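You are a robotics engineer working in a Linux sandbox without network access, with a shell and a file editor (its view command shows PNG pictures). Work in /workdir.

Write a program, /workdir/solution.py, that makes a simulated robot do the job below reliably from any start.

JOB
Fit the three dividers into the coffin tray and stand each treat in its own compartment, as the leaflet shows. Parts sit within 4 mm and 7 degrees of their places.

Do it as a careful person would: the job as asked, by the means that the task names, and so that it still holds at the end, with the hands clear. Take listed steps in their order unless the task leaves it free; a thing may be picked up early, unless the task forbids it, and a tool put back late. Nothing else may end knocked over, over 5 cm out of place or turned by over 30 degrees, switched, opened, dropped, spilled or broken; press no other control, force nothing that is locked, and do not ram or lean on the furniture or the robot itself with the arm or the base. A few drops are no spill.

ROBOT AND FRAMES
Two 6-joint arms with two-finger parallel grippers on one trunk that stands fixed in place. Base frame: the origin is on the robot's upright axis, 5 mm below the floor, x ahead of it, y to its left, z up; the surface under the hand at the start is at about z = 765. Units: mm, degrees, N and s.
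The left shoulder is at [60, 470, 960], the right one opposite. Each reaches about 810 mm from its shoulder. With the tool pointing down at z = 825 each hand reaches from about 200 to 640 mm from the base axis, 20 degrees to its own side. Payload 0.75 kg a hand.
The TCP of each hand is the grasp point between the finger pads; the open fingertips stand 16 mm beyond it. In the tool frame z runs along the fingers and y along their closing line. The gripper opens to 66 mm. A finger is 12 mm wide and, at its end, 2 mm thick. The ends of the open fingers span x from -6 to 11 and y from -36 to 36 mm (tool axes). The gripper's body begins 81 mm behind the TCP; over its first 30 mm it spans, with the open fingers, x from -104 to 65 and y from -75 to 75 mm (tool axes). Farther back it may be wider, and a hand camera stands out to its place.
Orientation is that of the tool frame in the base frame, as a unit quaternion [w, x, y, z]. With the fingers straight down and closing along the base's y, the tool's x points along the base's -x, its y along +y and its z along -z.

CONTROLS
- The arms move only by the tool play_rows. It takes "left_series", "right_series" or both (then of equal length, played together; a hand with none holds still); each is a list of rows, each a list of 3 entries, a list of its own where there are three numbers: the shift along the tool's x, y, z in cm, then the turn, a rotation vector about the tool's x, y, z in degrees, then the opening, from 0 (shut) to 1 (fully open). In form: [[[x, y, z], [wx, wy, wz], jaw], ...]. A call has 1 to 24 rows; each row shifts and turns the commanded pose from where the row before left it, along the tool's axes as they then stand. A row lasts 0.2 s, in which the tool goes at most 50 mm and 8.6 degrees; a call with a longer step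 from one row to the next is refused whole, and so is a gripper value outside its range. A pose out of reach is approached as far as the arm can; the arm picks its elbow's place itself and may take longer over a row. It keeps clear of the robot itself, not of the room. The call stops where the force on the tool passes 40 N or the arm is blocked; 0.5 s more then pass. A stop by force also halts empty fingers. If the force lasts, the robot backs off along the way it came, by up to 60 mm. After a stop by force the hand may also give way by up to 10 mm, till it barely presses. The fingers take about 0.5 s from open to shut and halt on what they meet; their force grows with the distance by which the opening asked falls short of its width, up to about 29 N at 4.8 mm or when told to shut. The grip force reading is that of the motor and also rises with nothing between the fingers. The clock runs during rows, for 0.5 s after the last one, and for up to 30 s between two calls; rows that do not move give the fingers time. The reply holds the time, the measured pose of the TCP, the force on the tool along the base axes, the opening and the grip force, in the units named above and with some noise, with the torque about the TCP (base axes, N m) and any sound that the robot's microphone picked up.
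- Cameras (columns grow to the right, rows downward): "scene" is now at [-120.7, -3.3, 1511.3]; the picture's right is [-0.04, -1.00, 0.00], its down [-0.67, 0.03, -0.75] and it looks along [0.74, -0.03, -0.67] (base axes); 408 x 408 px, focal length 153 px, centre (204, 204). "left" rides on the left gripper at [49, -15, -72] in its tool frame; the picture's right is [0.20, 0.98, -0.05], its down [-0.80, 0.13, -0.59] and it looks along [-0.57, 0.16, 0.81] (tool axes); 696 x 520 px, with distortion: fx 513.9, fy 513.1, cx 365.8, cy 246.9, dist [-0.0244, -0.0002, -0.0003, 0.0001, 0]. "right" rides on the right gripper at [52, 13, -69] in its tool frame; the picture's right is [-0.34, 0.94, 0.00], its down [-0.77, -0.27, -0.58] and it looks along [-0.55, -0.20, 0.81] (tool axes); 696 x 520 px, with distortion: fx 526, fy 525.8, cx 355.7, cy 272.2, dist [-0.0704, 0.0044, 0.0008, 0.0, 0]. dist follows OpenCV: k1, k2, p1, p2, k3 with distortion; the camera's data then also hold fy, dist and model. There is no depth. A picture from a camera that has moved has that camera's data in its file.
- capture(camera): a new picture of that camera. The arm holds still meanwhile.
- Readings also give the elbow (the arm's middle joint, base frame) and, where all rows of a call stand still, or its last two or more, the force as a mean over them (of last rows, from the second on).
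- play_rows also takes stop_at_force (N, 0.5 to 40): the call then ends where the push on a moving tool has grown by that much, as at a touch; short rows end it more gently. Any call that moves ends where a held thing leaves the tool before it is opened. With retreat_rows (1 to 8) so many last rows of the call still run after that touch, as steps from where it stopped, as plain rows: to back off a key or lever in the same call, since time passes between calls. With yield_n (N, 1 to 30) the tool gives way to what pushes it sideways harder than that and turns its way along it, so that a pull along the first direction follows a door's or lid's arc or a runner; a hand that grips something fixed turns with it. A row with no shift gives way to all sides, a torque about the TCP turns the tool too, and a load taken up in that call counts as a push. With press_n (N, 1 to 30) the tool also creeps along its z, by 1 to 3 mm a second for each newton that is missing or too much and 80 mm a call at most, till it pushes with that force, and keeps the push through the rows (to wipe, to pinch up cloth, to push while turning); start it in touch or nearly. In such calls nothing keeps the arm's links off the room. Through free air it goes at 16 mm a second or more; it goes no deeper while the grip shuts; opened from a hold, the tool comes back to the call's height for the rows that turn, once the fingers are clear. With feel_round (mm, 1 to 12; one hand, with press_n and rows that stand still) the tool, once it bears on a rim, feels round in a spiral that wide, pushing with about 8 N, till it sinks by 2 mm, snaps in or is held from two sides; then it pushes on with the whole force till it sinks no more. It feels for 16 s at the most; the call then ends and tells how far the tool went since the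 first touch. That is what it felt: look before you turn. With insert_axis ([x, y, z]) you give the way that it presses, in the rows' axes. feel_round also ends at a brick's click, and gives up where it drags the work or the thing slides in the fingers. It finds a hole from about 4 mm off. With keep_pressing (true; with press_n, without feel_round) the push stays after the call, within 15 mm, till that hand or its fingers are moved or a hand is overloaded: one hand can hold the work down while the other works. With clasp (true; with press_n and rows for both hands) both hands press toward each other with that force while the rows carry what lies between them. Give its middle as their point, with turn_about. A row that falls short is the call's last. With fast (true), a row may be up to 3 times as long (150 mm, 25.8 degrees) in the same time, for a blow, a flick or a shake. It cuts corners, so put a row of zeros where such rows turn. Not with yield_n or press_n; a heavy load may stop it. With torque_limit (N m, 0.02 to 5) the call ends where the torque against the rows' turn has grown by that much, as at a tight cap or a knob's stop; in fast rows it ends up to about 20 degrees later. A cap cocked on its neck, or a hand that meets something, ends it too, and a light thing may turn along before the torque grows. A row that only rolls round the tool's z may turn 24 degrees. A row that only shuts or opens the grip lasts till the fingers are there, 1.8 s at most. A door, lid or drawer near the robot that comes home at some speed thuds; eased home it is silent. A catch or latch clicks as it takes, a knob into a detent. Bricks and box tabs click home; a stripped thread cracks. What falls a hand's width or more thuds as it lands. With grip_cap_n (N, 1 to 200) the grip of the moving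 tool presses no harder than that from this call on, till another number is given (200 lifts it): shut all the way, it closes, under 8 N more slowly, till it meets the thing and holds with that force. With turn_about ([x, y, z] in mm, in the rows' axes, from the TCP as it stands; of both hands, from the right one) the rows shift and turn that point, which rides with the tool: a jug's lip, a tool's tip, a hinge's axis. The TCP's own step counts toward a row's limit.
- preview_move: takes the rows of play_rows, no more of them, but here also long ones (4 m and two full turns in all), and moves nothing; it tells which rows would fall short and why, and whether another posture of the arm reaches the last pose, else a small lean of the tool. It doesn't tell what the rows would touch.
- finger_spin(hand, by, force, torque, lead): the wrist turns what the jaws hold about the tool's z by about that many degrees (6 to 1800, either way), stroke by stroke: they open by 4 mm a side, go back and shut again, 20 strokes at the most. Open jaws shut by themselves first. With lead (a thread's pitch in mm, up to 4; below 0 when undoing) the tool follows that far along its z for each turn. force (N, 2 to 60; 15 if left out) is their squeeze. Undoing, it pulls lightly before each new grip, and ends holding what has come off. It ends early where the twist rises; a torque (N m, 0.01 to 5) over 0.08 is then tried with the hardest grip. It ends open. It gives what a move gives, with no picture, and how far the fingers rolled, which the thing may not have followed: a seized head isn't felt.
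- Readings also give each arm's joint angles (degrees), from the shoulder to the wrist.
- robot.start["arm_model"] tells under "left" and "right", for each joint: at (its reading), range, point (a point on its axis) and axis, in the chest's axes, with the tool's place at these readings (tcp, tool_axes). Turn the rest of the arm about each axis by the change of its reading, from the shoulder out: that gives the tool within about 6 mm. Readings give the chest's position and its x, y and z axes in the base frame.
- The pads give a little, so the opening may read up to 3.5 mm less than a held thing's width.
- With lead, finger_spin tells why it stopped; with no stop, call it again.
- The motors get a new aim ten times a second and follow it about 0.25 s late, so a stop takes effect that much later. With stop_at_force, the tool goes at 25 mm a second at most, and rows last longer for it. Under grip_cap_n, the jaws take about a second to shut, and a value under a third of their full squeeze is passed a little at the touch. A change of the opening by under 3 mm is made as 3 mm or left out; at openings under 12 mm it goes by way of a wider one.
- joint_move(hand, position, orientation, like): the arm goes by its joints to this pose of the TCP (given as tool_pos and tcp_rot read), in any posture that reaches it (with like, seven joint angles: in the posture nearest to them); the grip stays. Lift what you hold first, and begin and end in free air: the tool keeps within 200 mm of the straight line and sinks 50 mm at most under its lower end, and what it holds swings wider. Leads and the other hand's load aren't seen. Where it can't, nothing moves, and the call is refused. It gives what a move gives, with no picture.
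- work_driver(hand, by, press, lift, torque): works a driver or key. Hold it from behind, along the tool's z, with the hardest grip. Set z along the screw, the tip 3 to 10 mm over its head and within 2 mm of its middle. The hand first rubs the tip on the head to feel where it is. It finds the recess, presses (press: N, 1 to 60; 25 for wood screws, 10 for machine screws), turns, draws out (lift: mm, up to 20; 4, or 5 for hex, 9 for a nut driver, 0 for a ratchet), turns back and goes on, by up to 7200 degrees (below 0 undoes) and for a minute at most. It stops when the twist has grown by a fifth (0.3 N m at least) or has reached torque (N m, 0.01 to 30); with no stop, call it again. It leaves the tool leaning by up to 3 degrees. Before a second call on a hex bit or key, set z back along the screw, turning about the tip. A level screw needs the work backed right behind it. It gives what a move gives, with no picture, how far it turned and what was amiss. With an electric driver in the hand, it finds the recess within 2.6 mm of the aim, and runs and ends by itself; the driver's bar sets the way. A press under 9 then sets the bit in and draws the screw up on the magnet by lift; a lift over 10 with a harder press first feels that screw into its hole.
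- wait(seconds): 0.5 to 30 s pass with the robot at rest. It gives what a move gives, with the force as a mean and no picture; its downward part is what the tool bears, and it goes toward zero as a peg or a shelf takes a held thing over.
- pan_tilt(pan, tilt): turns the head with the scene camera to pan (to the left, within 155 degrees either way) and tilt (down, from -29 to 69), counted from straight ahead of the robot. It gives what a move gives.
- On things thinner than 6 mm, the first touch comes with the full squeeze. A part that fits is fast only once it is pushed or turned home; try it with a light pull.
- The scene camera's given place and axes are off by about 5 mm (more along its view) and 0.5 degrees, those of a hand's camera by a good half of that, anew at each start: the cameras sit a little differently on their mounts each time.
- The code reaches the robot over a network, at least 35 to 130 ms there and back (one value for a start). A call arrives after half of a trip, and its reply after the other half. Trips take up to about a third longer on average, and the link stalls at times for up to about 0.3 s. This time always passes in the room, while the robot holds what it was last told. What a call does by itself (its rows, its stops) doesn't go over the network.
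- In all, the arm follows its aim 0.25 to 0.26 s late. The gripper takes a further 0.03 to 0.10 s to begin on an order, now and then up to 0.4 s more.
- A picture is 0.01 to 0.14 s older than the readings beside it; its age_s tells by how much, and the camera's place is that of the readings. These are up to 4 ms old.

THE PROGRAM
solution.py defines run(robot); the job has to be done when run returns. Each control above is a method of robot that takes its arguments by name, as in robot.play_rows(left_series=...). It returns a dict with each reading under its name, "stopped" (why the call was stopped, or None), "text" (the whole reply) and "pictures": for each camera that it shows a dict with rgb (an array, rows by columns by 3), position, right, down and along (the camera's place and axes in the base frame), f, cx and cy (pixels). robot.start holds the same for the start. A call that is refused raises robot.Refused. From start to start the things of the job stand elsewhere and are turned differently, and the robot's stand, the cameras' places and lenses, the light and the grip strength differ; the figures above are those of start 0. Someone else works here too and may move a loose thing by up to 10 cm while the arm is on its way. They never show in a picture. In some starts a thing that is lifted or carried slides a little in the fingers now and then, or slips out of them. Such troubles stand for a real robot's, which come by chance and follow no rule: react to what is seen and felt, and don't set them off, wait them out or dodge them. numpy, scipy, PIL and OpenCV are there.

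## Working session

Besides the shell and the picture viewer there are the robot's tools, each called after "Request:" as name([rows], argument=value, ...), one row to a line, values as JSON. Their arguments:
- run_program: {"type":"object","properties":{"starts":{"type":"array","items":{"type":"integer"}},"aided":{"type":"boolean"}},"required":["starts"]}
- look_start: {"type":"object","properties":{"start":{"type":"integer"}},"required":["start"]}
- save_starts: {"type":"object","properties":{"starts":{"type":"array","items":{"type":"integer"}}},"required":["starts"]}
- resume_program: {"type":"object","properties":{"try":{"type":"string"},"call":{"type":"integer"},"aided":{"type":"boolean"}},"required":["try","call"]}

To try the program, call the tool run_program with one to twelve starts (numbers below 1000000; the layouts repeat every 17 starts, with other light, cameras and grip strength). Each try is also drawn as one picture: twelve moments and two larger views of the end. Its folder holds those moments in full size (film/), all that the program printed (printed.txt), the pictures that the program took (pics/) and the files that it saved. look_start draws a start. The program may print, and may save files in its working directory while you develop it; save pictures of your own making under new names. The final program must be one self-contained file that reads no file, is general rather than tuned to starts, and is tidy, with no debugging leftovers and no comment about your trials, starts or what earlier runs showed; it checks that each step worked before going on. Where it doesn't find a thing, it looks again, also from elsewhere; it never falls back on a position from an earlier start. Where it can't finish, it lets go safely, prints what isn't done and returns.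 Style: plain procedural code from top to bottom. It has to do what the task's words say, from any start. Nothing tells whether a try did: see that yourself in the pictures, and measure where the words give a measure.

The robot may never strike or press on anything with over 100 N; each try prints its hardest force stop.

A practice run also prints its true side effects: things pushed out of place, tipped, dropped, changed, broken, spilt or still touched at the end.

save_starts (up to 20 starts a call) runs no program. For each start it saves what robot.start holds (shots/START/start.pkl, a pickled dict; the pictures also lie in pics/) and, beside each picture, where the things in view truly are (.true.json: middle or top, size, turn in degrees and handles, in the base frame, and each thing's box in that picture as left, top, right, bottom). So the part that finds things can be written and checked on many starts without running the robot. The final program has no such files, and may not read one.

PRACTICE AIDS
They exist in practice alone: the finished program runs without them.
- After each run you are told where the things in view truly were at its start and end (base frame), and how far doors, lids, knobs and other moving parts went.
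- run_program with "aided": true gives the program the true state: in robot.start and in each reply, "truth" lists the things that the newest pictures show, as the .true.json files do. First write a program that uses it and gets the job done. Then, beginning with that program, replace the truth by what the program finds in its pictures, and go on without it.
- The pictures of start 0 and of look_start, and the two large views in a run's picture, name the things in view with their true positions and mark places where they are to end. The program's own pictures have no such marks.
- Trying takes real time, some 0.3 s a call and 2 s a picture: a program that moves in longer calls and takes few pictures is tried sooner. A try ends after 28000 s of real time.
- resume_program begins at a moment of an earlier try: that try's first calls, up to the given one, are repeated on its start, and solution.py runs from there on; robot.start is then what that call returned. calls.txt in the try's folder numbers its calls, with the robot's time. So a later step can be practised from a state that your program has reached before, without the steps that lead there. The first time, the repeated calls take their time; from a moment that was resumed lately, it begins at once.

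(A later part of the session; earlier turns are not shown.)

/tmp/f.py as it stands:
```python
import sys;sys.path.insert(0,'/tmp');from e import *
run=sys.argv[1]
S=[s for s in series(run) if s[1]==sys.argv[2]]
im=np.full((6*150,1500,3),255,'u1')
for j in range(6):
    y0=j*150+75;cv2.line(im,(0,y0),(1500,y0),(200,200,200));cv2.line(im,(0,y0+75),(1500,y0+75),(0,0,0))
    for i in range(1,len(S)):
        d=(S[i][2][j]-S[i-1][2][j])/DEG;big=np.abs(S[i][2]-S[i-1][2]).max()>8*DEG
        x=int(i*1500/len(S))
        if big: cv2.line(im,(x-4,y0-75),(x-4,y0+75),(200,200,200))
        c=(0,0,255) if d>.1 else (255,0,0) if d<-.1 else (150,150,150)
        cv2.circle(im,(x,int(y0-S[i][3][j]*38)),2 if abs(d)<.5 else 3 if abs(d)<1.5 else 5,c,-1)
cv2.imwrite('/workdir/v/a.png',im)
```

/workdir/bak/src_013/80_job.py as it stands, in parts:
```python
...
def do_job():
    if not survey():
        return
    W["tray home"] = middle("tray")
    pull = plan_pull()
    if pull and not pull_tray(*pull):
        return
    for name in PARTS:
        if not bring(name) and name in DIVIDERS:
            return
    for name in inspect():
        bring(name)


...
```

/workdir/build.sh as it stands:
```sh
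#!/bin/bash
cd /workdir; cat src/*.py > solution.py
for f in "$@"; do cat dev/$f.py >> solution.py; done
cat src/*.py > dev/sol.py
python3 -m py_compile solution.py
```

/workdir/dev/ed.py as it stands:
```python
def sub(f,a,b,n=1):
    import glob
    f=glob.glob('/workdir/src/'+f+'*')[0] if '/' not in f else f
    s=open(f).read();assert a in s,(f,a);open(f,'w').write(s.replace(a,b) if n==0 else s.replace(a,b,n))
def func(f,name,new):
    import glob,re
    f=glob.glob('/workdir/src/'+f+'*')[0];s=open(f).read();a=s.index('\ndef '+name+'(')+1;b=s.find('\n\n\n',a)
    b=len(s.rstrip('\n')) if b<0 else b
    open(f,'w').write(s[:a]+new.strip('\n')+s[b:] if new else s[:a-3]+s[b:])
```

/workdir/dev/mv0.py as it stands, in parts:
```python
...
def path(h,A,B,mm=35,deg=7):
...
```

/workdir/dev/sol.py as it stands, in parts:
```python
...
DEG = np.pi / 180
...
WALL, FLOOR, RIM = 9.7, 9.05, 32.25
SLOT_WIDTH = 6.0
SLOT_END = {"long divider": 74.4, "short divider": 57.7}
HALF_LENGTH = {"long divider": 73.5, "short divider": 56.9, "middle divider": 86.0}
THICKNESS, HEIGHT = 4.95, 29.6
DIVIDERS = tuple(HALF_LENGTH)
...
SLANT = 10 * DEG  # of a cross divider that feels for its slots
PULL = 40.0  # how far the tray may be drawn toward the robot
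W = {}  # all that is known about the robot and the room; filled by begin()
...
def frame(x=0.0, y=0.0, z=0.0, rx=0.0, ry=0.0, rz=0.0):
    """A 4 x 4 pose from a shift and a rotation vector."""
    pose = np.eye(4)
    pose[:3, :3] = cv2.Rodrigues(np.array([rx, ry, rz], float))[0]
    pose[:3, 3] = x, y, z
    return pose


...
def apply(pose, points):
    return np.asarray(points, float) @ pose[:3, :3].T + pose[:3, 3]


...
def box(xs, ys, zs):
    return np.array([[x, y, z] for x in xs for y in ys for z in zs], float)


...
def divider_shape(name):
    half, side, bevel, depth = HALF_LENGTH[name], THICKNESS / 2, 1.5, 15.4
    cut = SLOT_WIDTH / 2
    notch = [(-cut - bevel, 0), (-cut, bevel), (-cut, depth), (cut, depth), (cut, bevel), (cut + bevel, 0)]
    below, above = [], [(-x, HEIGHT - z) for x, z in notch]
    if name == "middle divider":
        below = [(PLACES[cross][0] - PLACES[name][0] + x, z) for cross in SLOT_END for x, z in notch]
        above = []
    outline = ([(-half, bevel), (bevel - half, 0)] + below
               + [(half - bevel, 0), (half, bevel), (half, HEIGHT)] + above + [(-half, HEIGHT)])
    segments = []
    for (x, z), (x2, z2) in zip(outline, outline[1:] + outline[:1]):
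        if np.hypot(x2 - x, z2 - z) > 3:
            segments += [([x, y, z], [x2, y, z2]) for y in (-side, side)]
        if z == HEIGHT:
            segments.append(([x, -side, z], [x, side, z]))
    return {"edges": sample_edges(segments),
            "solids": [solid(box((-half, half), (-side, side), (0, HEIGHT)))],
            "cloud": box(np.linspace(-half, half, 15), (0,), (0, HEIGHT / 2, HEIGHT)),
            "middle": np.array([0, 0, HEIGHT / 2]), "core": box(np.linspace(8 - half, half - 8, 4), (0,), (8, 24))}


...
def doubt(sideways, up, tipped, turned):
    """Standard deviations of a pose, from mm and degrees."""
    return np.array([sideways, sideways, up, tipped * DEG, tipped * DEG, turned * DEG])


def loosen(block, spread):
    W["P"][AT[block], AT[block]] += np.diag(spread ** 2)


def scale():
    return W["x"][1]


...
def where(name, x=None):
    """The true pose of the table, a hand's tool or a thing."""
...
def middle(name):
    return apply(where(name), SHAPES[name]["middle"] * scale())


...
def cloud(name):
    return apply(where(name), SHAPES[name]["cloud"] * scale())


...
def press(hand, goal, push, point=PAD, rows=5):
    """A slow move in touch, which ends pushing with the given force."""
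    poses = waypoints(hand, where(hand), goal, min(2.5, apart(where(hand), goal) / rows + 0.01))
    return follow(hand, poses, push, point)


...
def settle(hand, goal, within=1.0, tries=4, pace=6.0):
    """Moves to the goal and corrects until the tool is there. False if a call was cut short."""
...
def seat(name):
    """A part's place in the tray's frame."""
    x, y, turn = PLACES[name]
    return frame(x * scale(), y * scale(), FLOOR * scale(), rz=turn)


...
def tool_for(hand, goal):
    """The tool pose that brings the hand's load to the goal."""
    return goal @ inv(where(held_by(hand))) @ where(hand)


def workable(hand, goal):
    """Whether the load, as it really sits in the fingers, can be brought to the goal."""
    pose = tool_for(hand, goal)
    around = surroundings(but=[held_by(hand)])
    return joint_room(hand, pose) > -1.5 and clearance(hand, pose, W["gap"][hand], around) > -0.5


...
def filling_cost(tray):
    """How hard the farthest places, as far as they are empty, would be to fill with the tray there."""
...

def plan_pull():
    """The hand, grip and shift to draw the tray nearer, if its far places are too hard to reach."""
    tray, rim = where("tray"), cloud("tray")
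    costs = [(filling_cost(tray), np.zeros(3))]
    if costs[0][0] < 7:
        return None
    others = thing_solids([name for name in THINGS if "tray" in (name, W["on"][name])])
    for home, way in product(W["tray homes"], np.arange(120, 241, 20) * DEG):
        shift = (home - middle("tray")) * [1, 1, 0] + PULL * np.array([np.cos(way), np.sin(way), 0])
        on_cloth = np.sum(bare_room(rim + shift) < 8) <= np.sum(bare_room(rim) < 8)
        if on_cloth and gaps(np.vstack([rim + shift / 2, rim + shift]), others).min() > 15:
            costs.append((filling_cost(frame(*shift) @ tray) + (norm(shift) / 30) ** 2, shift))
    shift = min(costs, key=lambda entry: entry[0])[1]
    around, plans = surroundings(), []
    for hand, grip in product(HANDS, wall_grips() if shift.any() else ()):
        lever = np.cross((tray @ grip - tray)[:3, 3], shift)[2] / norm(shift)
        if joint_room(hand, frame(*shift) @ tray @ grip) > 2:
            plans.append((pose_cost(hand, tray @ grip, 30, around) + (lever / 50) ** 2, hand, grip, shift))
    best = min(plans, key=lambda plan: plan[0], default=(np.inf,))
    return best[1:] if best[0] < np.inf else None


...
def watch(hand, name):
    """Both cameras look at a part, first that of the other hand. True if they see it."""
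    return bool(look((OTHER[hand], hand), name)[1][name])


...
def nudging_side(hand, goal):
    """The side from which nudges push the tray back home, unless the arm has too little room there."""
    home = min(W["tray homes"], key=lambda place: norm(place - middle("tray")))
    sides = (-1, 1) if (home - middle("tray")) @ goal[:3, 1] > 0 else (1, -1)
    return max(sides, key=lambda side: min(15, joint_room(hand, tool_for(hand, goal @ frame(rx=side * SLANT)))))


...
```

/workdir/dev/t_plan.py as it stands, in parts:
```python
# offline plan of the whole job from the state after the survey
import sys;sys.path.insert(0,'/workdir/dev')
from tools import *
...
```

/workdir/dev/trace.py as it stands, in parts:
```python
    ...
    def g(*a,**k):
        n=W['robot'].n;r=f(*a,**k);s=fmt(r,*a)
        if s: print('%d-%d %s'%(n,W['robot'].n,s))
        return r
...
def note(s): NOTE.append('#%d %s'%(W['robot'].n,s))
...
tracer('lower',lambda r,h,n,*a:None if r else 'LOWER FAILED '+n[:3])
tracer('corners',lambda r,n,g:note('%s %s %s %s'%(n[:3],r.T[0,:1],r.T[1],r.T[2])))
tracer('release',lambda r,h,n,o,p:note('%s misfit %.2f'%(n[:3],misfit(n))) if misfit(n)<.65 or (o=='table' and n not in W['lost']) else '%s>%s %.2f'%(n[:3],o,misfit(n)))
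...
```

View /workdir/runs/014_start46/film.png

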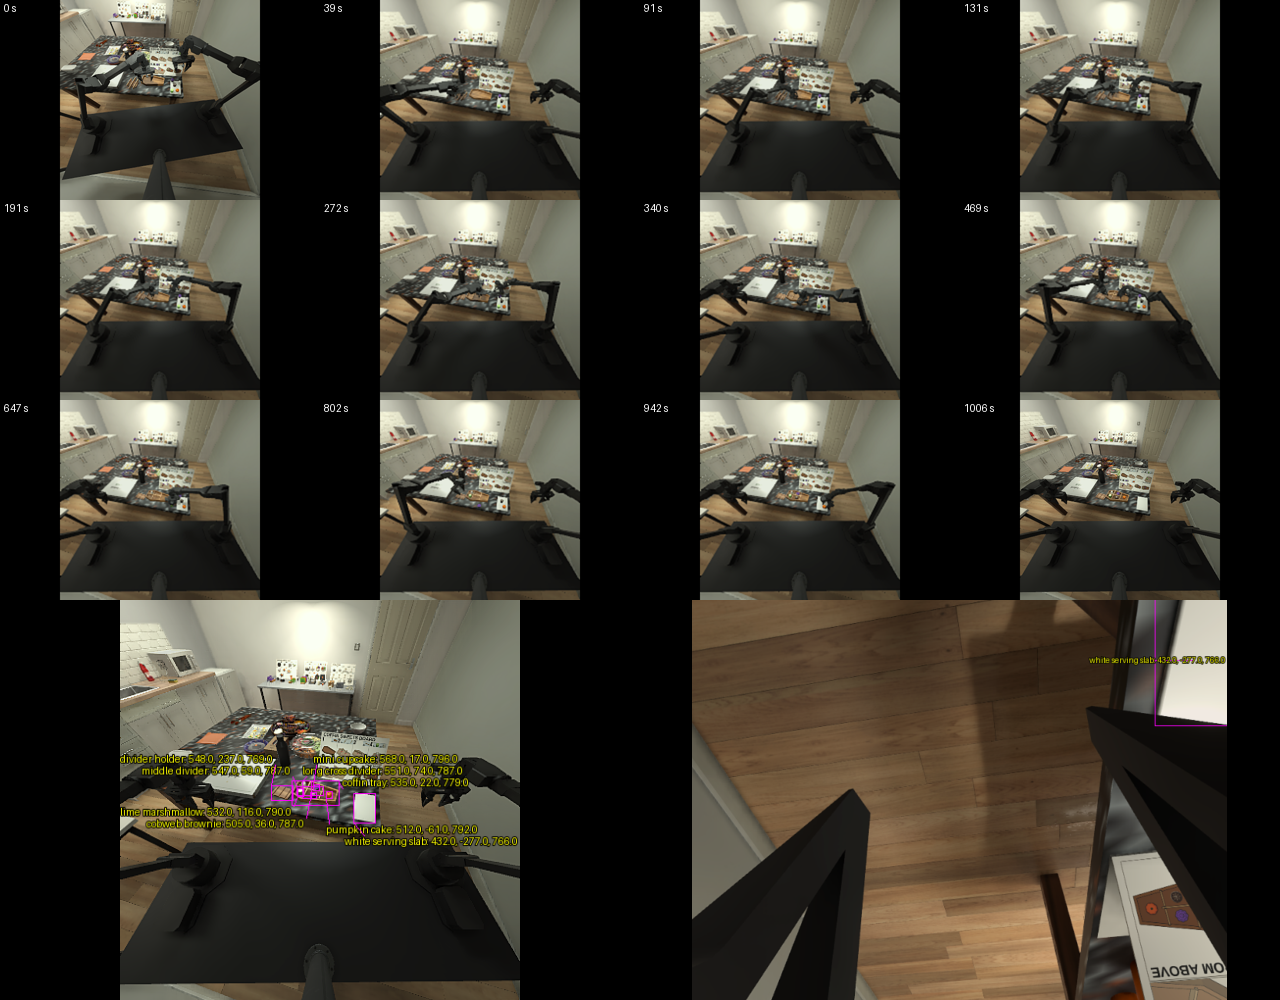

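```bash
cd /workdir && cat > /tmp/e.py <<'EOF'
import sys;sys.path.insert(0,'/workdir/dev')
from ed import *
sub('00','THICKNESS, HEIGHT = 4.95, 29.6','THICKNESS, HEIGHT, NOTCH = 4.95, 29.6, 15.4')
sub('20','half, side, bevel, depth = HALF_LENGTH[name], THICKNESS / 2, 1.5, 15.4\n    cut = SLOT_WIDTH / 2','half, side, cut, bevel = HALF_LENGTH[name], THICKNESS / 2, SLOT_WIDTH / 2, 1.5')
sub('20','(-cut, depth), (cut, depth)','(-cut, NOTCH), (cut, NOTCH)')
func('80','corners','''
def corners(hand, name, pose):
    """Looks how far a held divider's two lower corners are from their seat: along, aside and up."""
    loosen("tray", doubt(1.5, 0, 0, 0.7))
    loosen(name, np.array([1, 0.1, 1, 0.4 * DEG, 2 * DEG, 0.3 * DEG]))
    watch(hand, name)
    ends = box(np.array([-1, 1]) * HALF_LENGTH[name] * scale(), (0,), (0,))
    return (apply(inv(where("tray") @ pose) @ where(name), ends) - ends).T


def above(hand, pose, up, aside=0.0, roll=0.0):
    """The tool pose that holds the load so far from this pose in the tray."""
    return tool_for(hand, where("tray") @ pose @ frame(0, aside, up, rx=roll))
''')
func('80','insert','''
def thread(hand, name, pose, mouth):
    """Lowers a divider onto the mouth of its slots, at that height, and nudges it till it sinks in.

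    A cross divider comes down to one side and slanted, so that its lower edge hooks the slots.
    """
    nudges = 0
    for _ in range(14):
        if nudges == 0:
            side = nudging_side(hand, where("tray") @ pose @ frame(z=mouth))
            slant = side * np.array([2.0, SLANT]) * (name in SLOT_END)
            if not (settle(hand, above(hand, pose, mouth + 7, *slant), 1.5, 2) and watch(hand, name)
                    and workable(hand, where("tray") @ pose @ frame(z=4))
                    and settle(hand, above(hand, pose, mouth + 3, *slant), 1.0)
                    and press(hand, above(hand, pose, mouth - 2.5, *slant), (0, 0, -0.1))):
                return False
        along, aside, up = corners(hand, name, pose @ frame(z=mouth))
        if up.max() < -1.8:
            return True
        nudges += 1
        if name not in SLOT_END:
            side = np.sign(aside.mean())
        short = side * aside
        if (nudges > (5 if short.max() > 0.8 else 3) or abs(along[0]) > 2.8
                or short.min() < -0.5 * nudges or short.max() > 4.5):
            nudges = 0
            continue
        stuck = np.clip(short + 0.3, 0.1, 1) * np.where(up > -1.8, 1, 0.3)
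        point = apply(inv(where(hand)) @ where(name), [HALF_LENGTH[name] * (stuck[1] - stuck[0]) / stuck.sum(), 0, 0])
        force = [np.clip(0.2 * (up[0] - up[1]) - 0.6 * along[0], -1, 1), -side * (0.7 + 0.6 * nudges), -0.2 * nudges]
        goal = above(hand, pose, min(up.mean(), 0) + mouth - 4, -0.5 * side, slant[1])
        if not press(hand, goal, (where("tray") @ pose)[:3, :3] @ force, point, 9):
            break
    return False


def insert(hand, name, pose):
    """Threads a divider into its slots and pushes it home.

    The middle divider first takes the cross dividers into its own notches, and then enters theirs.
    """
    mouths = scale() * np.array([RIM - FLOOR] if name in SLOT_END else [HEIGHT, HEIGHT - NOTCH])
    if not all(thread(hand, name, pose, mouth) for mouth in mouths):
        return False
    for up, push in ((mouths[-1] - 13, 0.5), (-2, 1.5), (-2, 3.5), (-2, 6)):
        pressed = press(hand, above(hand, pose, up), (0, 0, -push))
        height = corners(hand, name, pose)[2].max()
        if height < 1.2 or not (pressed and workable(hand, where("tray") @ pose)):
            break
    return height < 14
''')
sub('/workdir/dev/trace.py',"lambda r,n,g:note('%s %s %s %s'%(n[:3],r.T[0,:1],r.T[1],r.T[2]))","lambda r,h,n,g:note('%s %s %s %s @%d'%(n[:3],r[0,:1],r[1],r[2],g[2,3]-seat(n)[2,3]))")
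EOF
python3 /tmp/e.py && grep -n "reach checked" src/*.py
```

```text
src/60_motion.py:33:              "mishaps": {hand: [] for hand in HANDS}, "stores": [], "tray homes": [], "reach checked": False,
src/75_search.py:99:        W["reach checked"] = False
src/80_job.py:255:        pull = None if W["reach checked"] else plan_pull()
src/80_job.py:256:        W["reach checked"] = pull is None or pull_tray(*pull)
```

```bash
cd /workdir && cat > /tmp/e.py <<'EOF'
import sys;sys.path.insert(0,'/workdir/dev')
from ed import *
sub('70','''def plan_pull():
    """The hand, grip and shift to draw the tray nearer, if its far places are too hard to reach."""
    tray, rim = where("tray"), cloud("tray")
    costs = [(filling_cost(tray), np.zeros(3))]
''','''def way_home():
    """The shift that would take the tray back to where it was found."""
    return min(((home - middle("tray")) * [1, 1, 0] for home in W["tray homes"]), key=norm)


def plan_pull():
    """The hand, grip and shift to slide the tray, if it has strayed or its far places are too hard to reach."""
    tray, rim, strayed = where("tray"), cloud("tray"), norm(way_home()) > PULL + 6
    if W["reach checked"] and not strayed:
        return None
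    costs = [(np.inf if strayed else filling_cost(tray), np.zeros(3))]
''')
sub('80','''    home = min(W["tray homes"], key=lambda place: norm(place - middle("tray")))
    sides = (-1, 1) if (home - middle("tray")) @ goal[:3, 1] > 0 else (1, -1)
''','''    sides = (-1, 1) if way_home() @ goal[:3, 1] > 0 else (1, -1)
''')
sub('80','pull = None if W["reach checked"] else plan_pull()','pull = plan_pull()')
EOF
python3 /tmp/e.py && ./build.sh hooks trace && echo ok
```

```text
ok
```

Request:
run_program(starts=[51,52,53,54,55,56,57,58,59,60,61,62], aided=true)

```text
start 51: the program ran to its end; ended at 681 s after 395 calls; force stops 0; side effects: none; picture: runs/015_start51/film.png
truly, at the start (base frame, mm): coffin tray middle [409.0, 60.0, 782.0], turned -84.0 degrees; long cross divider middle [399.0, 330.0, 786.0], turned 151.0 degrees; short cross divider middle [440.0, 403.0, 786.0], turned 151.0 degrees; middle divider middle [420.0, 366.0, 786.0], turned 151.0 degrees; meringue ghost middle [365.0, -226.0, 798.0], turned -66.0 degrees; lime marshmallow middle [371.0, -160.0, 791.0], turned -81.0 degrees; mini cupcake middle [508.0, -235.0, 797.0], turned 86.0 degrees; cobweb brownie middle [416.0, -225.0, 788.0], turned -94.0 degrees; pumpkin cake middle [494.0, -142.0, 793.0], turned 84.0 degrees; white serving slab middle [425.0, -205.0, 769.0], turned -83.0 degrees; sweets board leaflet middle [681.0, -83.0, 892.0], turned -89.0 degrees; divider holder middle [420.0, 366.0, 772.0], turned -119.0 degrees
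truly, at the end (base frame, mm): coffin tray middle [407.0, 67.0, 782.0], turned -84.0 degrees; long cross divider middle [402.0, 118.0, 789.0], turned 6.0 degrees; short cross divider middle [410.0, 27.0, 789.0], turned -174.0 degrees; middle divider middle [403.0, 103.0, 789.0], turned -85.0 degrees; meringue ghost middle [427.0, 156.0, 799.0], turned -82.0 degrees; lime marshmallow middle [370.0, 148.0, 792.0], turned -30.0 degrees; mini cupcake middle [438.0, 76.0, 797.0], turned 153.0 degrees; cobweb brownie middle [376.0, 68.0, 789.0], turned -133.0 degrees; pumpkin cake middle [416.0, -15.0, 794.0], turned -162.0 degrees; divider holder middle [418.0, 365.0, 772.0], turned -118.0 degrees; pizza box lid middle [491.0, 657.0, 804.0], turned to -0.0 degrees (shut 0.0, open 125.0); pizza box middle [474.0, 656.0, 785.0], turned 92.0 degrees; white serving slab middle [425.0, -205.0, 769.0], turned -83.0 degrees; flask cap middle [708.0, 391.0, 986.0], turned 79.0 degrees
truly, parts that move: pizza box lid turns from 0 (shut) to 125 (open) degrees: -0 at the start, -0 to -0 on the way, -0 at the end; straw box flap turns from 0 (shut) to 88 (open) degrees: 0 at the start, 0 to 0 on the way, 0 at the end
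0-32 survey True
All dividers and treats are in place.
VERDICT OK lon 0.7/0/0 sho 1.2/0/0 mid 0.5/0/0 gho 0.4/2/0 mar 2.3/0/0 cup 1.4/0/0 bro 0.7/0/0 pum 1.8/0/0
cpu 57 calls 395

start 52: the program ran to its end; ended at 763 s after 443 calls; force stops 0; side effects: none; picture: runs/015_start52/film.png
truly, at the start (base frame, mm): coffin tray middle [468.0, -138.0, 774.0], turned -69.0 degrees; long cross divider middle [469.0, -422.0, 778.0], turned 160.0 degrees; short cross divider middle [485.0, -343.0, 778.0], turned 160.0 degrees; middle divider middle [471.0, -380.0, 778.0], turned 160.0 degrees; meringue ghost middle [553.0, 84.0, 790.0], turned -81.0 degrees; lime marshmallow middle [424.0, 108.0, 784.0], turned 169.0 degrees; mini cupcake middle [420.0, 50.0, 789.0], turned -84.0 degrees; cobweb brownie middle [554.0, 158.0, 781.0], turned -71.0 degrees; pumpkin cake middle [488.0, 108.0, 786.0], turned 17.0 degrees; white serving slab middle [481.0, 110.0, 762.0], turned -77.0 degrees; divider holder middle [471.0, -380.0, 765.0], turned -110.0 degrees; flask cap middle [763.0, 213.0, 979.0], turned 111.0 degrees
truly, at the end (base frame, mm): coffin tray middle [463.0, -135.0, 774.0], turned -70.0 degrees; long cross divider middle [446.0, -89.0, 781.0], turned -160.0 degrees; short cross divider middle [476.0, -171.0, 781.0], turned 20.0 degrees; middle divider middle [451.0, -102.0, 781.0], turned -70.0 degrees; meringue ghost middle [464.0, -50.0, 790.0], turned -69.0 degrees; lime marshmallow middle [408.0, -68.0, 784.0], turned -127.0 degrees; mini cupcake middle [490.0, -119.0, 789.0], turned -122.0 degrees; cobweb brownie middle [435.0, -141.0, 781.0], turned -95.0 degrees; pumpkin cake middle [491.0, -211.0, 786.0], turned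 -54.0 degrees; divider holder middle [471.0, -380.0, 765.0], turned -110.0 degrees; pizza box lid middle [598.0, 453.0, 796.0], turned to -0.0 degrees (shut 0.0, open 125.0); pizza box middle [582.0, 453.0, 778.0], turned 87.0 degrees
truly, parts that move: pizza box lid turns from 0 (shut) to 125 (open) degrees: -0 at the start, -0 to -0 on the way, -0 at the end
0-33 survey True
All dividers and treats are in place.
VERDICT OK lon 0.5/0/0 sho 0.5/0/0 mid 1.1/0/0 gho 3.3/0/0 mar 0.8/0/0 cup 2.1/0/0 bro 1.1/0/0 pum 1.0/0/0
cpu 57 calls 443

start 53: the program ran to its end; ended at 885 s after 542 calls; force stops 0; side effects: none; picture: runs/015_start53/film.png
truly, at the start (base frame, mm): coffin tray middle [547.0, -45.0, 769.0], turned -79.0 degrees; long cross divider middle [524.0, -280.0, 774.0], turned -160.0 degrees; short cross divider middle [554.0, -365.0, 774.0], turned 20.0 degrees; middle divider middle [539.0, -322.0, 774.0], turned 20.0 degrees; meringue ghost middle [521.0, 283.0, 787.0], turned -30.0 degrees; lime marshmallow middle [585.0, 235.0, 779.0], turned 96.0 degrees; mini cupcake middle [527.0, 189.0, 785.0], turned -8.0 degrees; cobweb brownie middle [653.0, 230.0, 776.0], turned 27.0 degrees; pumpkin cake middle [650.0, 292.0, 781.0], turned -51.0 degrees; white serving slab middle [590.0, 245.0, 756.0], turned 97.0 degrees; divider holder middle [539.0, -322.0, 759.0], turned 110.0 degrees
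truly, at the end (base frame, mm): coffin tray middle [546.0, -43.0, 769.0], turned -78.0 degrees; long cross divider middle [534.0, 11.0, 777.0], turned -168.0 degrees; short cross divider middle [554.0, -85.0, 777.0], turned 12.0 degrees; middle divider middle [537.0, -5.0, 777.0], turned -78.0 degrees; meringue ghost middle [559.0, 52.0, 788.0], turned -79.0 degrees; lime marshmallow middle [499.0, 40.0, 780.0], turned 80.0 degrees; mini cupcake middle [577.0, -33.0, 786.0], turned -139.0 degrees; cobweb brownie middle [513.0, -45.0, 777.0], turned -37.0 degrees; pumpkin cake middle [564.0, -133.0, 782.0], turned -90.0 degrees; divider holder middle [539.0, -321.0, 759.0], turned 111.0 degrees; pizza box lid middle [594.0, 538.0, 792.0], turned to -0.0 degrees (shut 0.0, open 125.0); pizza box middle [576.0, 537.0, 773.0], turned 92.0 degrees
truly, parts that move: pizza box lid turns from 0 (shut) to 125 (open) degrees: -0 at the start, -0 to -0 on the way, -0 at the end; straw box flap turns from 0 (shut) to 88 (open) degrees: 0 at the start, 0 to 0 on the way, 0 at the end
0-31 survey True
335-340 PICK FAILED cup
350-350 hunt cup 0
All dividers and treats are in place.
VERDICT OK lon 0.6/0/0 sho 1.0/0/0 mid 1.2/0/0 gho 2.4/0/0 mar 3.4/0/0 cup 2.0/0/0 bro 0.5/0/0 pum 2.0/0/0
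cpu 69 calls 542

start 54: the program ran to its end; ended at 806 s after 490 calls; force stops 0; side effects: none; picture: runs/015_start54/film.png
truly, at the start (base frame, mm): coffin tray middle [460.0, -126.0, 780.0], turned -95.0 degrees; long cross divider middle [624.0, 35.0, 784.0], turned 150.0 degrees; short cross divider middle [663.0, 133.0, 778.0], turned 149.0 degrees; middle divider middle [645.0, 71.0, 784.0], turned 150.0 degrees; meringue ghost middle [530.0, -330.0, 796.0], turned -145.0 degrees; lime marshmallow middle [535.0, -393.0, 789.0], turned -179.0 degrees; mini cupcake middle [462.0, -359.0, 795.0], turned 137.0 degrees; cobweb brownie middle [376.0, -429.0, 786.0], turned 123.0 degrees; pumpkin cake middle [399.0, -350.0, 791.0], turned -114.0 degrees; white serving slab middle [459.0, -385.0, 767.0], turned -82.0 degrees; pizza box lid middle [664.0, 449.0, 801.0], turned to -0.0 degrees (shut 0.0, open 125.0); pizza box middle [647.0, 451.0, 783.0], turned 82.0 degrees; sweets board leaflet middle [714.0, -315.0, 893.0], turned -96.0 degrees
truly, at the end (base frame, mm): coffin tray middle [458.0, -125.0, 780.0], turned -95.0 degrees; long cross divider middle [463.0, -74.0, 787.0], turned 175.0 degrees; short cross divider middle [454.0, -165.0, 787.0], turned -5.0 degrees; middle divider middle [461.0, -89.0, 787.0], turned -96.0 degrees; meringue ghost middle [494.0, -42.0, 797.0], turned -96.0 degrees; lime marshmallow middle [436.0, -36.0, 790.0], turned -154.0 degrees; mini cupcake middle [489.0, -123.0, 796.0], turned -50.0 degrees; cobweb brownie middle [427.0, -117.0, 787.0], turned 118.0 degrees; pumpkin cake middle [451.0, -208.0, 792.0], turned 151.0 degrees; white serving slab middle [459.0, -385.0, 767.0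], turned -82.0 degrees; pizza box lid middle [664.0, 449.0, 801.0], turned to -0.0 degrees (shut 0.0, open 125.0); pizza box middle [647.0, 451.0, 783.0], turned 82.0 degrees
truly, parts that move: pizza box lid turns from 0 (shut) to 125 (open) degrees: -0 at the start, -0 to -0 on the way, -0 at the end; straw box flap turns from 0 (shut) to 88 (open) degrees: 0 at the start, 0 to 0 on the way, 0 at the end
0-30 survey True
414-414 hunt pum 0
All dividers and treats are in place.
VERDICT OK lon 0.8/0/0 sho 0.6/0/0 mid 0.4/1/0 gho 1.1/1/0 mar 0.4/0/0 cup 0.2/0/0 bro 1.0/0/0 pum 0.9/0/0
cpu 63 calls 490

start 55: the program ran to its end; ended at 842 s after 502 calls; force stops 0; side effects: none; picture: runs/015_start55/film.png
truly, at the start (base frame, mm): coffin tray middle [580.0, -83.0, 780.0], turned -88.0 degrees; long cross divider middle [516.0, 130.0, 784.0], turned -155.0 degrees; middle divider middle [498.0, 168.0, 784.0], turned -155.0 degrees; meringue ghost middle [596.0, -371.0, 796.0], turned -37.0 degrees; lime marshmallow middle [494.0, -293.0, 789.0], turned 174.0 degrees; mini cupcake middle [480.0, -369.0, 795.0], turned 83.0 degrees; cobweb brownie middle [547.0, -349.0, 786.0], turned 157.0 degrees; pumpkin cake middle [586.0, -309.0, 791.0], turned 149.0 degrees; divider holder middle [498.0, 168.0, 770.0], turned -65.0 degrees; white serving slab middle [540.0, -338.0, 767.0], turned -98.0 degrees
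truly, at the end (base frame, mm): coffin tray middle [547.0, -111.0, 780.0], turned -88.0 degrees; long cross divider middle [545.0, -60.0, 787.0], turned 2.0 degrees; short cross divider middle [548.0, -151.0, 787.0], turned 2.0 degrees; middle divider middle [545.0, -75.0, 787.0], turned -88.0 degrees; meringue ghost middle [575.0, -24.0, 797.0], turned -88.0 degrees; lime marshmallow middle [515.0, -27.0, 790.0], turned -81.0 degrees; mini cupcake middle [578.0, -105.0, 796.0], turned 40.0 degrees; cobweb brownie middle [518.0, -106.0, 787.0], turned 159.0 degrees; pumpkin cake middle [549.0, -196.0, 792.0], turned -103.0 degrees; white serving slab middle [540.0, -338.0, 767.0], turned -98.0 degrees; pizza box lid middle [597.0, 505.0, 802.0], turned to -0.0 degrees (shut 0.0, open 125.0); pizza box middle [581.0, 505.0, 783.0], turned 93.0 degrees; divider holder middle [497.0, 169.0, 770.0], turned -65.0 degrees
truly, parts that move: pizza box lid turns from 0 (shut) to 125 (open) degrees: -0 at the start, -0 to -0 on the way, -0 at the end; straw box flap turns from 0 (shut) to 88 (open) degrees: 0 at the start, 0 to 0 on the way, 0 at the end
0-30 survey True
34-34 pull r [-30.7 -25.7]
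354-354 hunt mar 0
All dividers and treats are in place.
VERDICT OK lon 0.8/0/0 sho 0.4/0/0 mid 0.8/0/0 gho 1.5/0/0 mar 1.4/0/0 cup 0.6/0/0 bro 2.1/0/0 pum 1.3/0/0
cpu 68 calls 502

start 56: the program ran to its end; ended at 728 s after 438 calls; force stops 0; side effects: none; picture: runs/015_start56/film.png
truly, at the start (base frame, mm): coffin tray middle [480.0, -70.0, 769.0], turned -67.0 degrees; long cross divider middle [490.0, -314.0, 773.0], turned -5.0 degrees; short cross divider middle [482.0, -399.0, 773.0], turned -5.0 degrees; middle divider middle [486.0, -357.0, 773.0], turned -5.0 degrees; meringue ghost middle [374.0, 165.0, 786.0], turned -102.0 degrees; lime marshmallow middle [452.0, 199.0, 779.0], turned -50.0 degrees; mini cupcake middle [506.0, 254.0, 784.0], turned 149.0 degrees; cobweb brownie middle [516.0, 192.0, 776.0], turned -31.0 degrees; pumpkin cake middle [415.0, 131.0, 781.0], turned -110.0 degrees; divider holder middle [486.0, -357.0, 759.0], turned 85.0 degrees; white serving slab middle [457.0, 183.0, 756.0], turned 113.0 degrees; sweets board leaflet middle [727.0, -218.0, 895.0], turned -85.0 degrees
truly, at the end (base frame, mm): coffin tray middle [476.0, -65.0, 769.0], turned -68.0 degrees; long cross divider middle [456.0, -17.0, 776.0], turned 22.0 degrees; short cross divider middle [491.0, -104.0, 776.0], turned 22.0 degrees; middle divider middle [462.0, -32.0, 776.0], turned -68.0 degrees; meringue ghost middle [470.0, 29.0, 786.0], turned -68.0 degrees; lime marshmallow middle [415.0, 6.0, 779.0], turned -58.0 degrees; mini cupcake middle [504.0, -50.0, 785.0], turned 35.0 degrees; cobweb brownie middle [447.0, -73.0, 776.0], turned -8.0 degrees; pumpkin cake middle [508.0, -145.0, 781.0], turned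 -59.0 degrees; pizza box lid middle [486.0, 507.0, 790.0], turned to -0.0 degrees (shut 0.0, open 125.0); pizza box middle [470.0, 505.0, 771.0], turned 96.0 degrees; divider holder middle [486.0, -357.0, 759.0], turned 85.0 degrees; white serving slab middle [457.0, 183.0, 756.0], turned 113.0 degrees
truly, parts that move: pizza box lid turns from 0 (shut) to 125 (open) degrees: -0 at the start, -0 to -0 on the way, -0 at the end; straw box flap turns from 0 (shut) to 88 (open) degrees: 0 at the start, 0 to 0 on the way, 0 at the end
0-32 survey True
All dividers and treats are in place.
VERDICT OK lon 1.1/0/0 sho 1.2/0/0 mid 1.0/0/0 gho 1.3/0/0 mar 0.5/0/0 cup 1.6/0/0 bro 2.1/0/0 pum 0.4/0/0
cpu 60 calls 438

start 57: the program ran to its end; ended at 1094 s after 653 calls; force stops 0; side effects: none; picture: runs/015_start57/film.png
truly, at the start (base frame, mm): coffin tray middle [498.0, -13.0, 771.0], turned -114.0 degrees; meringue ghost middle [433.0, -304.0, 788.0], turned 114.0 degrees; lime marshmallow middle [303.0, -208.0, 781.0], turned -155.0 degrees; mini cupcake middle [272.0, -294.0, 787.0], turned 63.0 degrees; cobweb brownie middle [368.0, -282.0, 778.0], turned 34.0 degrees; pumpkin cake middle [410.0, -246.0, 783.0], turned -82.0 degrees; white serving slab middle [363.0, -265.0, 757.0], turned -101.0 degrees; sweets board leaflet middle [683.0, -226.0, 893.0], turned -101.0 degrees; pizza box lid middle [650.0, 537.0, 792.0], turned to -0.0 degrees (shut 0.0, open 125.0); pizza box middle [634.0, 540.0, 773.0], turned 80.0 degrees
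truly, at the end (base frame, mm): coffin tray middle [495.0, -16.0, 771.0], turned -113.0 degrees; long cross divider middle [516.0, 35.0, 779.0], turned 157.0 degrees; short cross divider middle [477.0, -56.0, 779.0], turned 157.0 degrees; middle divider middle [509.0, 20.0, 779.0], turned -113.0 degrees; meringue ghost middle [563.0, 57.0, 790.0], turned -114.0 degrees; lime marshmallow middle [503.0, 83.0, 782.0], turned 151.0 degrees; mini cupcake middle [528.0, -23.0, 788.0], turned -143.0 degrees; cobweb brownie middle [467.0, 3.0, 779.0], turned -79.0 degrees; pumpkin cake middle [460.0, -99.0, 785.0], turned -135.0 degrees; white serving slab middle [363.0, -265.0, 757.0], turned -101.0 degrees; pizza box lid middle [650.0, 537.0, 792.0], turned to -0.0 degrees (shut 0.0, open 125.0); pizza box middle [634.0, 540.0, 773.0], turned 80.0 degrees
truly, parts that move: pizza box lid turns from 0 (shut) to 125 (open) degrees: -0 at the start, -0 to -0 on the way, -0 at the end; straw box flap turns from 0 (shut) to 88 (open) degrees: 0 at the start, 0 to 0 on the way, 0 at the end
0-30 survey True
230-236 PICK FAILED gho
424-430 cup>tray 1.30
460-466 cup>tray 0.69
511-517 bro>tray 1.48
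589-595 pum>tray 0.82
632-638 pum>tray 0.68
All dividers and treats are in place.
VERDICT OK lon 1.2/0/0 sho 1.1/0/0 mid 1.2/0/0 gho 1.9/0/0 mar 1.0/0/0 cup 1.2/0/0 bro 1.2/0/0 pum 1.4/0/0
cpu 76 calls 653

start 58: the program ran to its end; ended at 766 s after 453 calls; force stops 0; side effects: none; picture: runs/015_start58/film.png
truly, at the start (base frame, mm): coffin tray middle [486.0, 1.0, 771.0], turned -94.0 degrees; long cross divider middle [448.0, 235.0, 776.0], turned 179.0 degrees; short cross divider middle [449.0, 323.0, 776.0], turned 179.0 degrees; middle divider middle [448.0, 279.0, 776.0], turned 179.0 degrees; meringue ghost middle [505.0, -267.0, 788.0], turned -63.0 degrees; lime marshmallow middle [375.0, -191.0, 781.0], turned 73.0 degrees; mini cupcake middle [374.0, -253.0, 787.0], turned 88.0 degrees; cobweb brownie middle [528.0, -209.0, 778.0], turned 90.0 degrees; pumpkin cake middle [437.0, -212.0, 783.0], turned -159.0 degrees; white serving slab middle [432.0, -231.0, 758.0], turned -103.0 degrees; divider holder middle [448.0, 279.0, 761.0], turned -91.0 degrees; sweets board leaflet middle [712.0, -137.0, 879.0], turned -90.0 degrees
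truly, at the end (base frame, mm): coffin tray middle [485.0, -3.0, 771.0], turned -95.0 degrees; long cross divider middle [491.0, 51.0, 779.0], turned 175.0 degrees; short cross divider middle [482.0, -45.0, 779.0], turned -5.0 degrees; middle divider middle [489.0, 34.0, 779.0], turned -95.0 degrees; meringue ghost middle [525.0, 84.0, 789.0], turned -95.0 degrees; lime marshmallow middle [461.0, 89.0, 782.0], turned -157.0 degrees; mini cupcake middle [518.0, 0.0, 788.0], turned 26.0 degrees; cobweb brownie middle [454.0, 4.0, 779.0], turned 115.0 degrees; pumpkin cake middle [477.0, -91.0, 784.0], turned -122.0 degrees; divider holder middle [448.0, 280.0, 761.0], turned -91.0 degrees; pizza box lid middle [532.0, 606.0, 792.0], turned to -0.0 degrees (shut 0.0, open 125.0); pizza box middle [516.0, 605.0, 774.0], turned 91.0 degrees; white serving slab middle [432.0, -231.0, 758.0], turned -103.0 degrees
truly, parts that move: pizza box lid turns from 0 (shut) to 125 (open) degrees: -0 at the start, -0 to -0 on the way, -0 at the end; straw box flap turns from 0 (shut) to 88 (open) degrees: 0 at the start, 0 to 0 on the way, 0 at the end
0-31 survey True
All dividers and treats are in place.
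VERDICT OK lon 1.4/0/0 sho 0.9/0/0 mid 1.0/0/0 gho 1.4/0/0 mar 1.4/0/0 cup 1.0/0/0 bro 1.2/0/0 pum 0.6/0/0
cpu 60 calls 453

start 59: the program ran to its end; ended at 922 s after 637 calls; force stops 0; side effects: none; picture: runs/015_start59/film.png
truly, at the start (base frame, mm): coffin tray middle [471.0, -39.0, 771.0], turned -92.0 degrees; long cross divider middle [489.0, 179.0, 775.0], turned 159.0 degrees; short cross divider middle [519.0, 256.0, 775.0], turned 159.0 degrees; middle divider middle [504.0, 218.0, 775.0], turned 159.0 degrees; meringue ghost middle [547.0, -279.0, 788.0], turned 39.0 degrees; lime marshmallow middle [541.0, -339.0, 781.0], turned 174.0 degrees; mini cupcake middle [374.0, -311.0, 786.0], turned -104.0 degrees; cobweb brownie middle [478.0, -289.0, 778.0], turned -70.0 degrees; pumpkin cake middle [393.0, -263.0, 783.0], turned 177.0 degrees; divider holder middle [504.0, 218.0, 762.0], turned -111.0 degrees; white serving slab middle [466.0, -285.0, 759.0], turned -97.0 degrees; sweets board leaflet middle [723.0, -205.0, 880.0], turned -93.0 degrees
truly, at the end (base frame, mm): coffin tray middle [467.0, -40.0, 771.0], turned -93.0 degrees; long cross divider middle [469.0, 11.0, 778.0], turned 177.0 degrees; short cross divider middle [464.0, -79.0, 778.0], turned -3.0 degrees; middle divider middle [468.0, -5.0, 778.0], turned -93.0 degrees; meringue ghost middle [501.0, 42.0, 788.0], turned -93.0 degrees; lime marshmallow middle [443.0, 46.0, 781.0], turned -99.0 degrees; mini cupcake middle [497.0, -36.0, 787.0], turned 163.0 degrees; cobweb brownie middle [437.0, -34.0, 778.0], turned 18.0 degrees; pumpkin cake middle [464.0, -123.0, 783.0], turned -64.0 degrees; white serving slab middle [466.0, -285.0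, 759.0], turned -97.0 degrees; pizza box lid middle [579.0, 545.0, 791.0], turned to -0.0 degrees (shut 0.0, open 125.0); pizza box middle [564.0, 546.0, 773.0], turned 88.0 degrees; divider holder middle [504.0, 218.0, 762.0], turned -111.0 degrees
truly, parts that move: pizza box lid turns from 0 (shut) to 125 (open) degrees: -0 at the start, -0 to -0 on the way, -0 at the end; straw box flap turns from 0 (shut) to 88 (open) degrees: 0 at the start, 0 to 0 on the way, 0 at the end
0-30 survey True
134-206 INSERT FAILED sho
208-208 other dest tray
213-287 INSERT FAILED sho
289-289 other dest tray
405-411 PICK FAILED gho
All dividers and treats are in place.
VERDICT OK lon 0.7/0/0 sho 1.0/0/0 mid 0.9/0/0 gho 1.5/0/0 mar 0.9/0/0 cup 0.8/0/0 bro 0.4/0/0 pum 1.4/0/0
cpu 78 calls 637

start 60: the program ran to its end; ended at 804 s after 506 calls; force stops 0; side effects: none; picture: runs/015_start60/film.png
truly, at the start (base frame, mm): coffin tray middle [457.0, -81.0, 783.0], turned -99.0 degrees; long cross divider middle [514.0, 121.0, 787.0], turned -171.0 degrees; short cross divider middle [502.0, 204.0, 787.0], turned 10.0 degrees; middle divider middle [508.0, 162.0, 787.0], turned -171.0 degrees; meringue ghost middle [460.0, -330.0, 800.0], turned 12.0 degrees; lime marshmallow middle [343.0, -244.0, 793.0], turned 48.0 degrees; mini cupcake middle [362.0, -333.0, 798.0], turned 135.0 degrees; cobweb brownie middle [400.0, -295.0, 790.0], turned 77.0 degrees; pumpkin cake middle [476.0, -257.0, 795.0], turned 32.0 degrees; white serving slab middle [413.0, -302.0, 771.0], turned -95.0 degrees; sweets board leaflet middle [664.0, -229.0, 907.0], turned -93.0 degrees; divider holder middle [508.0, 162.0, 774.0], turned -81.0 degrees; flask cap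 middle [698.0, 266.0, 987.0], turned 37.0 degrees; black flask middle [698.0, 266.0, 881.0], turned 37.0 degrees
truly, at the end (base frame, mm): coffin tray middle [456.0, -79.0, 783.0], turned -99.0 degrees; long cross divider middle [463.0, -28.0, 790.0], turned 171.0 degrees; short cross divider middle [449.0, -119.0, 790.0], turned 171.0 degrees; middle divider middle [460.0, -44.0, 790.0], turned -99.0 degrees; meringue ghost middle [498.0, 2.0, 800.0], turned -97.0 degrees; lime marshmallow middle [439.0, 13.0, 793.0], turned -23.0 degrees; mini cupcake middle [487.0, -79.0, 799.0], turned -16.0 degrees; cobweb brownie middle [426.0, -69.0, 790.0], turned 55.0 degrees; pumpkin cake middle [442.0, -162.0, 795.0], turned 39.0 degrees; white serving slab middle [413.0, -302.0, 771.0], turned -95.0 degrees; pizza box lid middle [520.0, 523.0, 803.0], turned to -0.0 degrees (shut 0.0, open 125.0); pizza box middle [504.0, 523.0, 786.0], turned 89.0 degrees; divider holder middle [508.0, 164.0, 774.0], turned -82.0 degrees
truly, parts that move: pizza box lid turns from 0 (shut) to 125 (open) degrees: -0 at the start, -0 to -0 on the way, -0 at the end; straw box flap turns from 0 (shut) to 88 (open) degrees: 0 at the start, 0 to 0 on the way, 0 at the end
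0-30 survey True
377-383 cup>tray inf
394-394 hunt cup 0
All dividers and treats are in place.
VERDICT OK lon 1.1/0/0 sho 1.0/0/0 mid 1.6/0/0 gho 0.8/2/0 mar 2.4/0/0 cup 0.1/0/0 bro 0.7/0/0 pum 0.8/0/0
cpu 65 calls 506

start 61: the program ran to its end; ended at 944 s after 587 calls; force stops 0; side effects: none; picture: runs/015_start61/film.png
truly, at the start (base frame, mm): coffin tray middle [487.0, 73.0, 784.0], turned -87.0 degrees; long cross divider middle [557.0, 293.0, 789.0], turned -175.0 degrees; short cross divider middle [550.0, 379.0, 789.0], turned -175.0 degrees; middle divider middle [554.0, 336.0, 789.0], turned -175.0 degrees; meringue ghost middle [511.0, -238.0, 801.0], turned -84.0 degrees; lime marshmallow middle [386.0, -135.0, 794.0], turned 65.0 degrees; mini cupcake middle [522.0, -168.0, 800.0], turned -135.0 degrees; cobweb brownie middle [465.0, -209.0, 791.0], turned -111.0 degrees; pumpkin cake middle [367.0, -236.0, 796.0], turned 29.0 degrees; white serving slab middle [456.0, -192.0, 772.0], turned -96.0 degrees; sweets board leaflet middle [740.0, -82.0, 900.0], turned -90.0 degrees
truly, at the end (base frame, mm): coffin tray middle [482.0, 77.0, 784.0], turned -89.0 degrees; long cross divider middle [481.0, 131.0, 792.0], turned -179.0 degrees; short cross divider middle [482.0, 36.0, 792.0], turned -179.0 degrees; middle divider middle [481.0, 115.0, 792.0], turned -89.0 degrees; meringue ghost middle [511.0, 166.0, 802.0], turned -90.0 degrees; lime marshmallow middle [450.0, 166.0, 795.0], turned 120.0 degrees; mini cupcake middle [514.0, 83.0, 801.0], turned -15.0 degrees; cobweb brownie middle [451.0, 82.0, 792.0], turned -156.0 degrees; pumpkin cake middle [484.0, -10.0, 797.0], turned -13.0 degrees; divider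 holder middle [552.0, 337.0, 775.0], turned -85.0 degrees; pizza box lid middle [563.0, 660.0, 808.0], turned to -0.0 degrees (shut 0.0, open 125.0); pizza box middle [545.0, 660.0, 789.0], turned 91.0 degrees; white serving slab middle [456.0, -192.0, 772.0], turned -96.0 degrees
truly, parts that move: pizza box lid turns from 0 (shut) to 125 (open) degrees: -0 at the start, -0 to -0 on the way, -0 at the end; straw box flap turns from 0 (shut) to 88 (open) degrees: 0 at the start, 0 to 0 on the way, 0 at the end
0-32 survey True
383-389 cup>tray inf
400-400 hunt cup 0
430-436 cup>tray 1.21
501-507 bro>tray 0.83
All dividers and treats are in place.
VERDICT OK lon 0.8/0/0 sho 1.0/0/0 mid 1.2/0/0 gho 1.0/1/0 mar 0.7/0/0 cup 0.9/0/0 bro 1.1/0/0 pum 0.8/0/0
cpu 70 calls 587

start 62: the program ran to its end; ended at 684 s after 387 calls; force stops 0; side effects: none; picture: runs/015_start62/film.png
truly, at the start (base frame, mm): coffin tray middle [368.0, 14.0, 773.0], turned -99.0 degrees; long cross divider middle [416.0, -269.0, 777.0], turned -165.0 degrees; short cross divider middle [394.0, -188.0, 777.0], turned -165.0 degrees; middle divider middle [405.0, -229.0, 777.0], turned -165.0 degrees; meringue ghost middle [570.0, 349.0, 790.0], turned -16.0 degrees; lime marshmallow middle [560.0, 261.0, 783.0], turned -151.0 degrees; mini cupcake middle [526.0, 191.0, 789.0], turned 23.0 degrees; cobweb brownie middle [486.0, 231.0, 780.0], turned -46.0 degrees; pumpkin cake middle [644.0, 308.0, 785.0], turned 131.0 degrees; flask cap middle [702.0, 389.0, 977.0], turned 63.0 degrees; divider holder middle [405.0, -229.0, 763.0], turned -75.0 degrees; white serving slab middle [558.0, 275.0, 761.0], turned -42.0 degrees; black flask middle [702.0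, 389.0, 870.0], turned 63.0 degrees; sweets board leaflet middle [655.0, -103.0, 881.0], turned -88.0 degrees; pizza box lid middle [448.0, 633.0, 794.0], turned to -0.0 degrees (shut 0.0, open 125.0); pizza box middle [432.0, 632.0, 776.0], turned 93.0 degrees
truly, at the end (base frame, mm): coffin tray middle [365.0, 2.0, 773.0], turned -99.0 degrees; long cross divider middle [372.0, 53.0, 780.0], turned 171.0 degrees; short cross divider middle [358.0, -38.0, 780.0], turned -9.0 degrees; middle divider middle [370.0, 37.0, 780.0], turned -99.0 degrees; meringue ghost middle [409.0, 82.0, 790.0], turned -98.0 degrees; lime marshmallow middle [349.0, 90.0, 783.0], turned 165.0 degrees; mini cupcake middle [396.0, 2.0, 789.0], turned 59.0 degrees; cobweb brownie middle [336.0, 12.0, 780.0], turned -111.0 degrees; pumpkin cake middle [351.0, -82.0, 785.0], turned 77.0 degrees; pizza box lid middle [448.0, 633.0, 794.0], turned to -0.0 degrees (shut 0.0, open 125.0); pizza box middle [432.0, 632.0, 776.0], turned 93.0 degrees; divider holder middle [406.0, -232.0, 763.0], turned -75.0 degrees; white serving slab middle [558.0, 275.0, 761.0], turned -42.0 degrees; flask cap middle [702.0, 389.0, 977.0], turned 63.0 degrees
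truly, parts that move: pizza box lid turns from 0 (shut) to 125 (open) degrees: -0 at the start, -0 to -0 on the way, -0 at the end; straw box flap turns from 0 (shut) to 88 (open) degrees: 0 at the start, 0 to 0 on the way, 0 at the end
0-30 survey True
216-222 PICK FAILED mar
231-231 hunt mar 0
All dividers and treats are in place.
VERDICT OK lon 1.3/0/0 sho 0.8/0/0 mid 0.9/0/0 gho 1.6/1/0 mar 2.6/0/0 cup 0.3/0/0 bro 0.7/0/0 pum 0.8/0/0
cpu 59 calls 387
```

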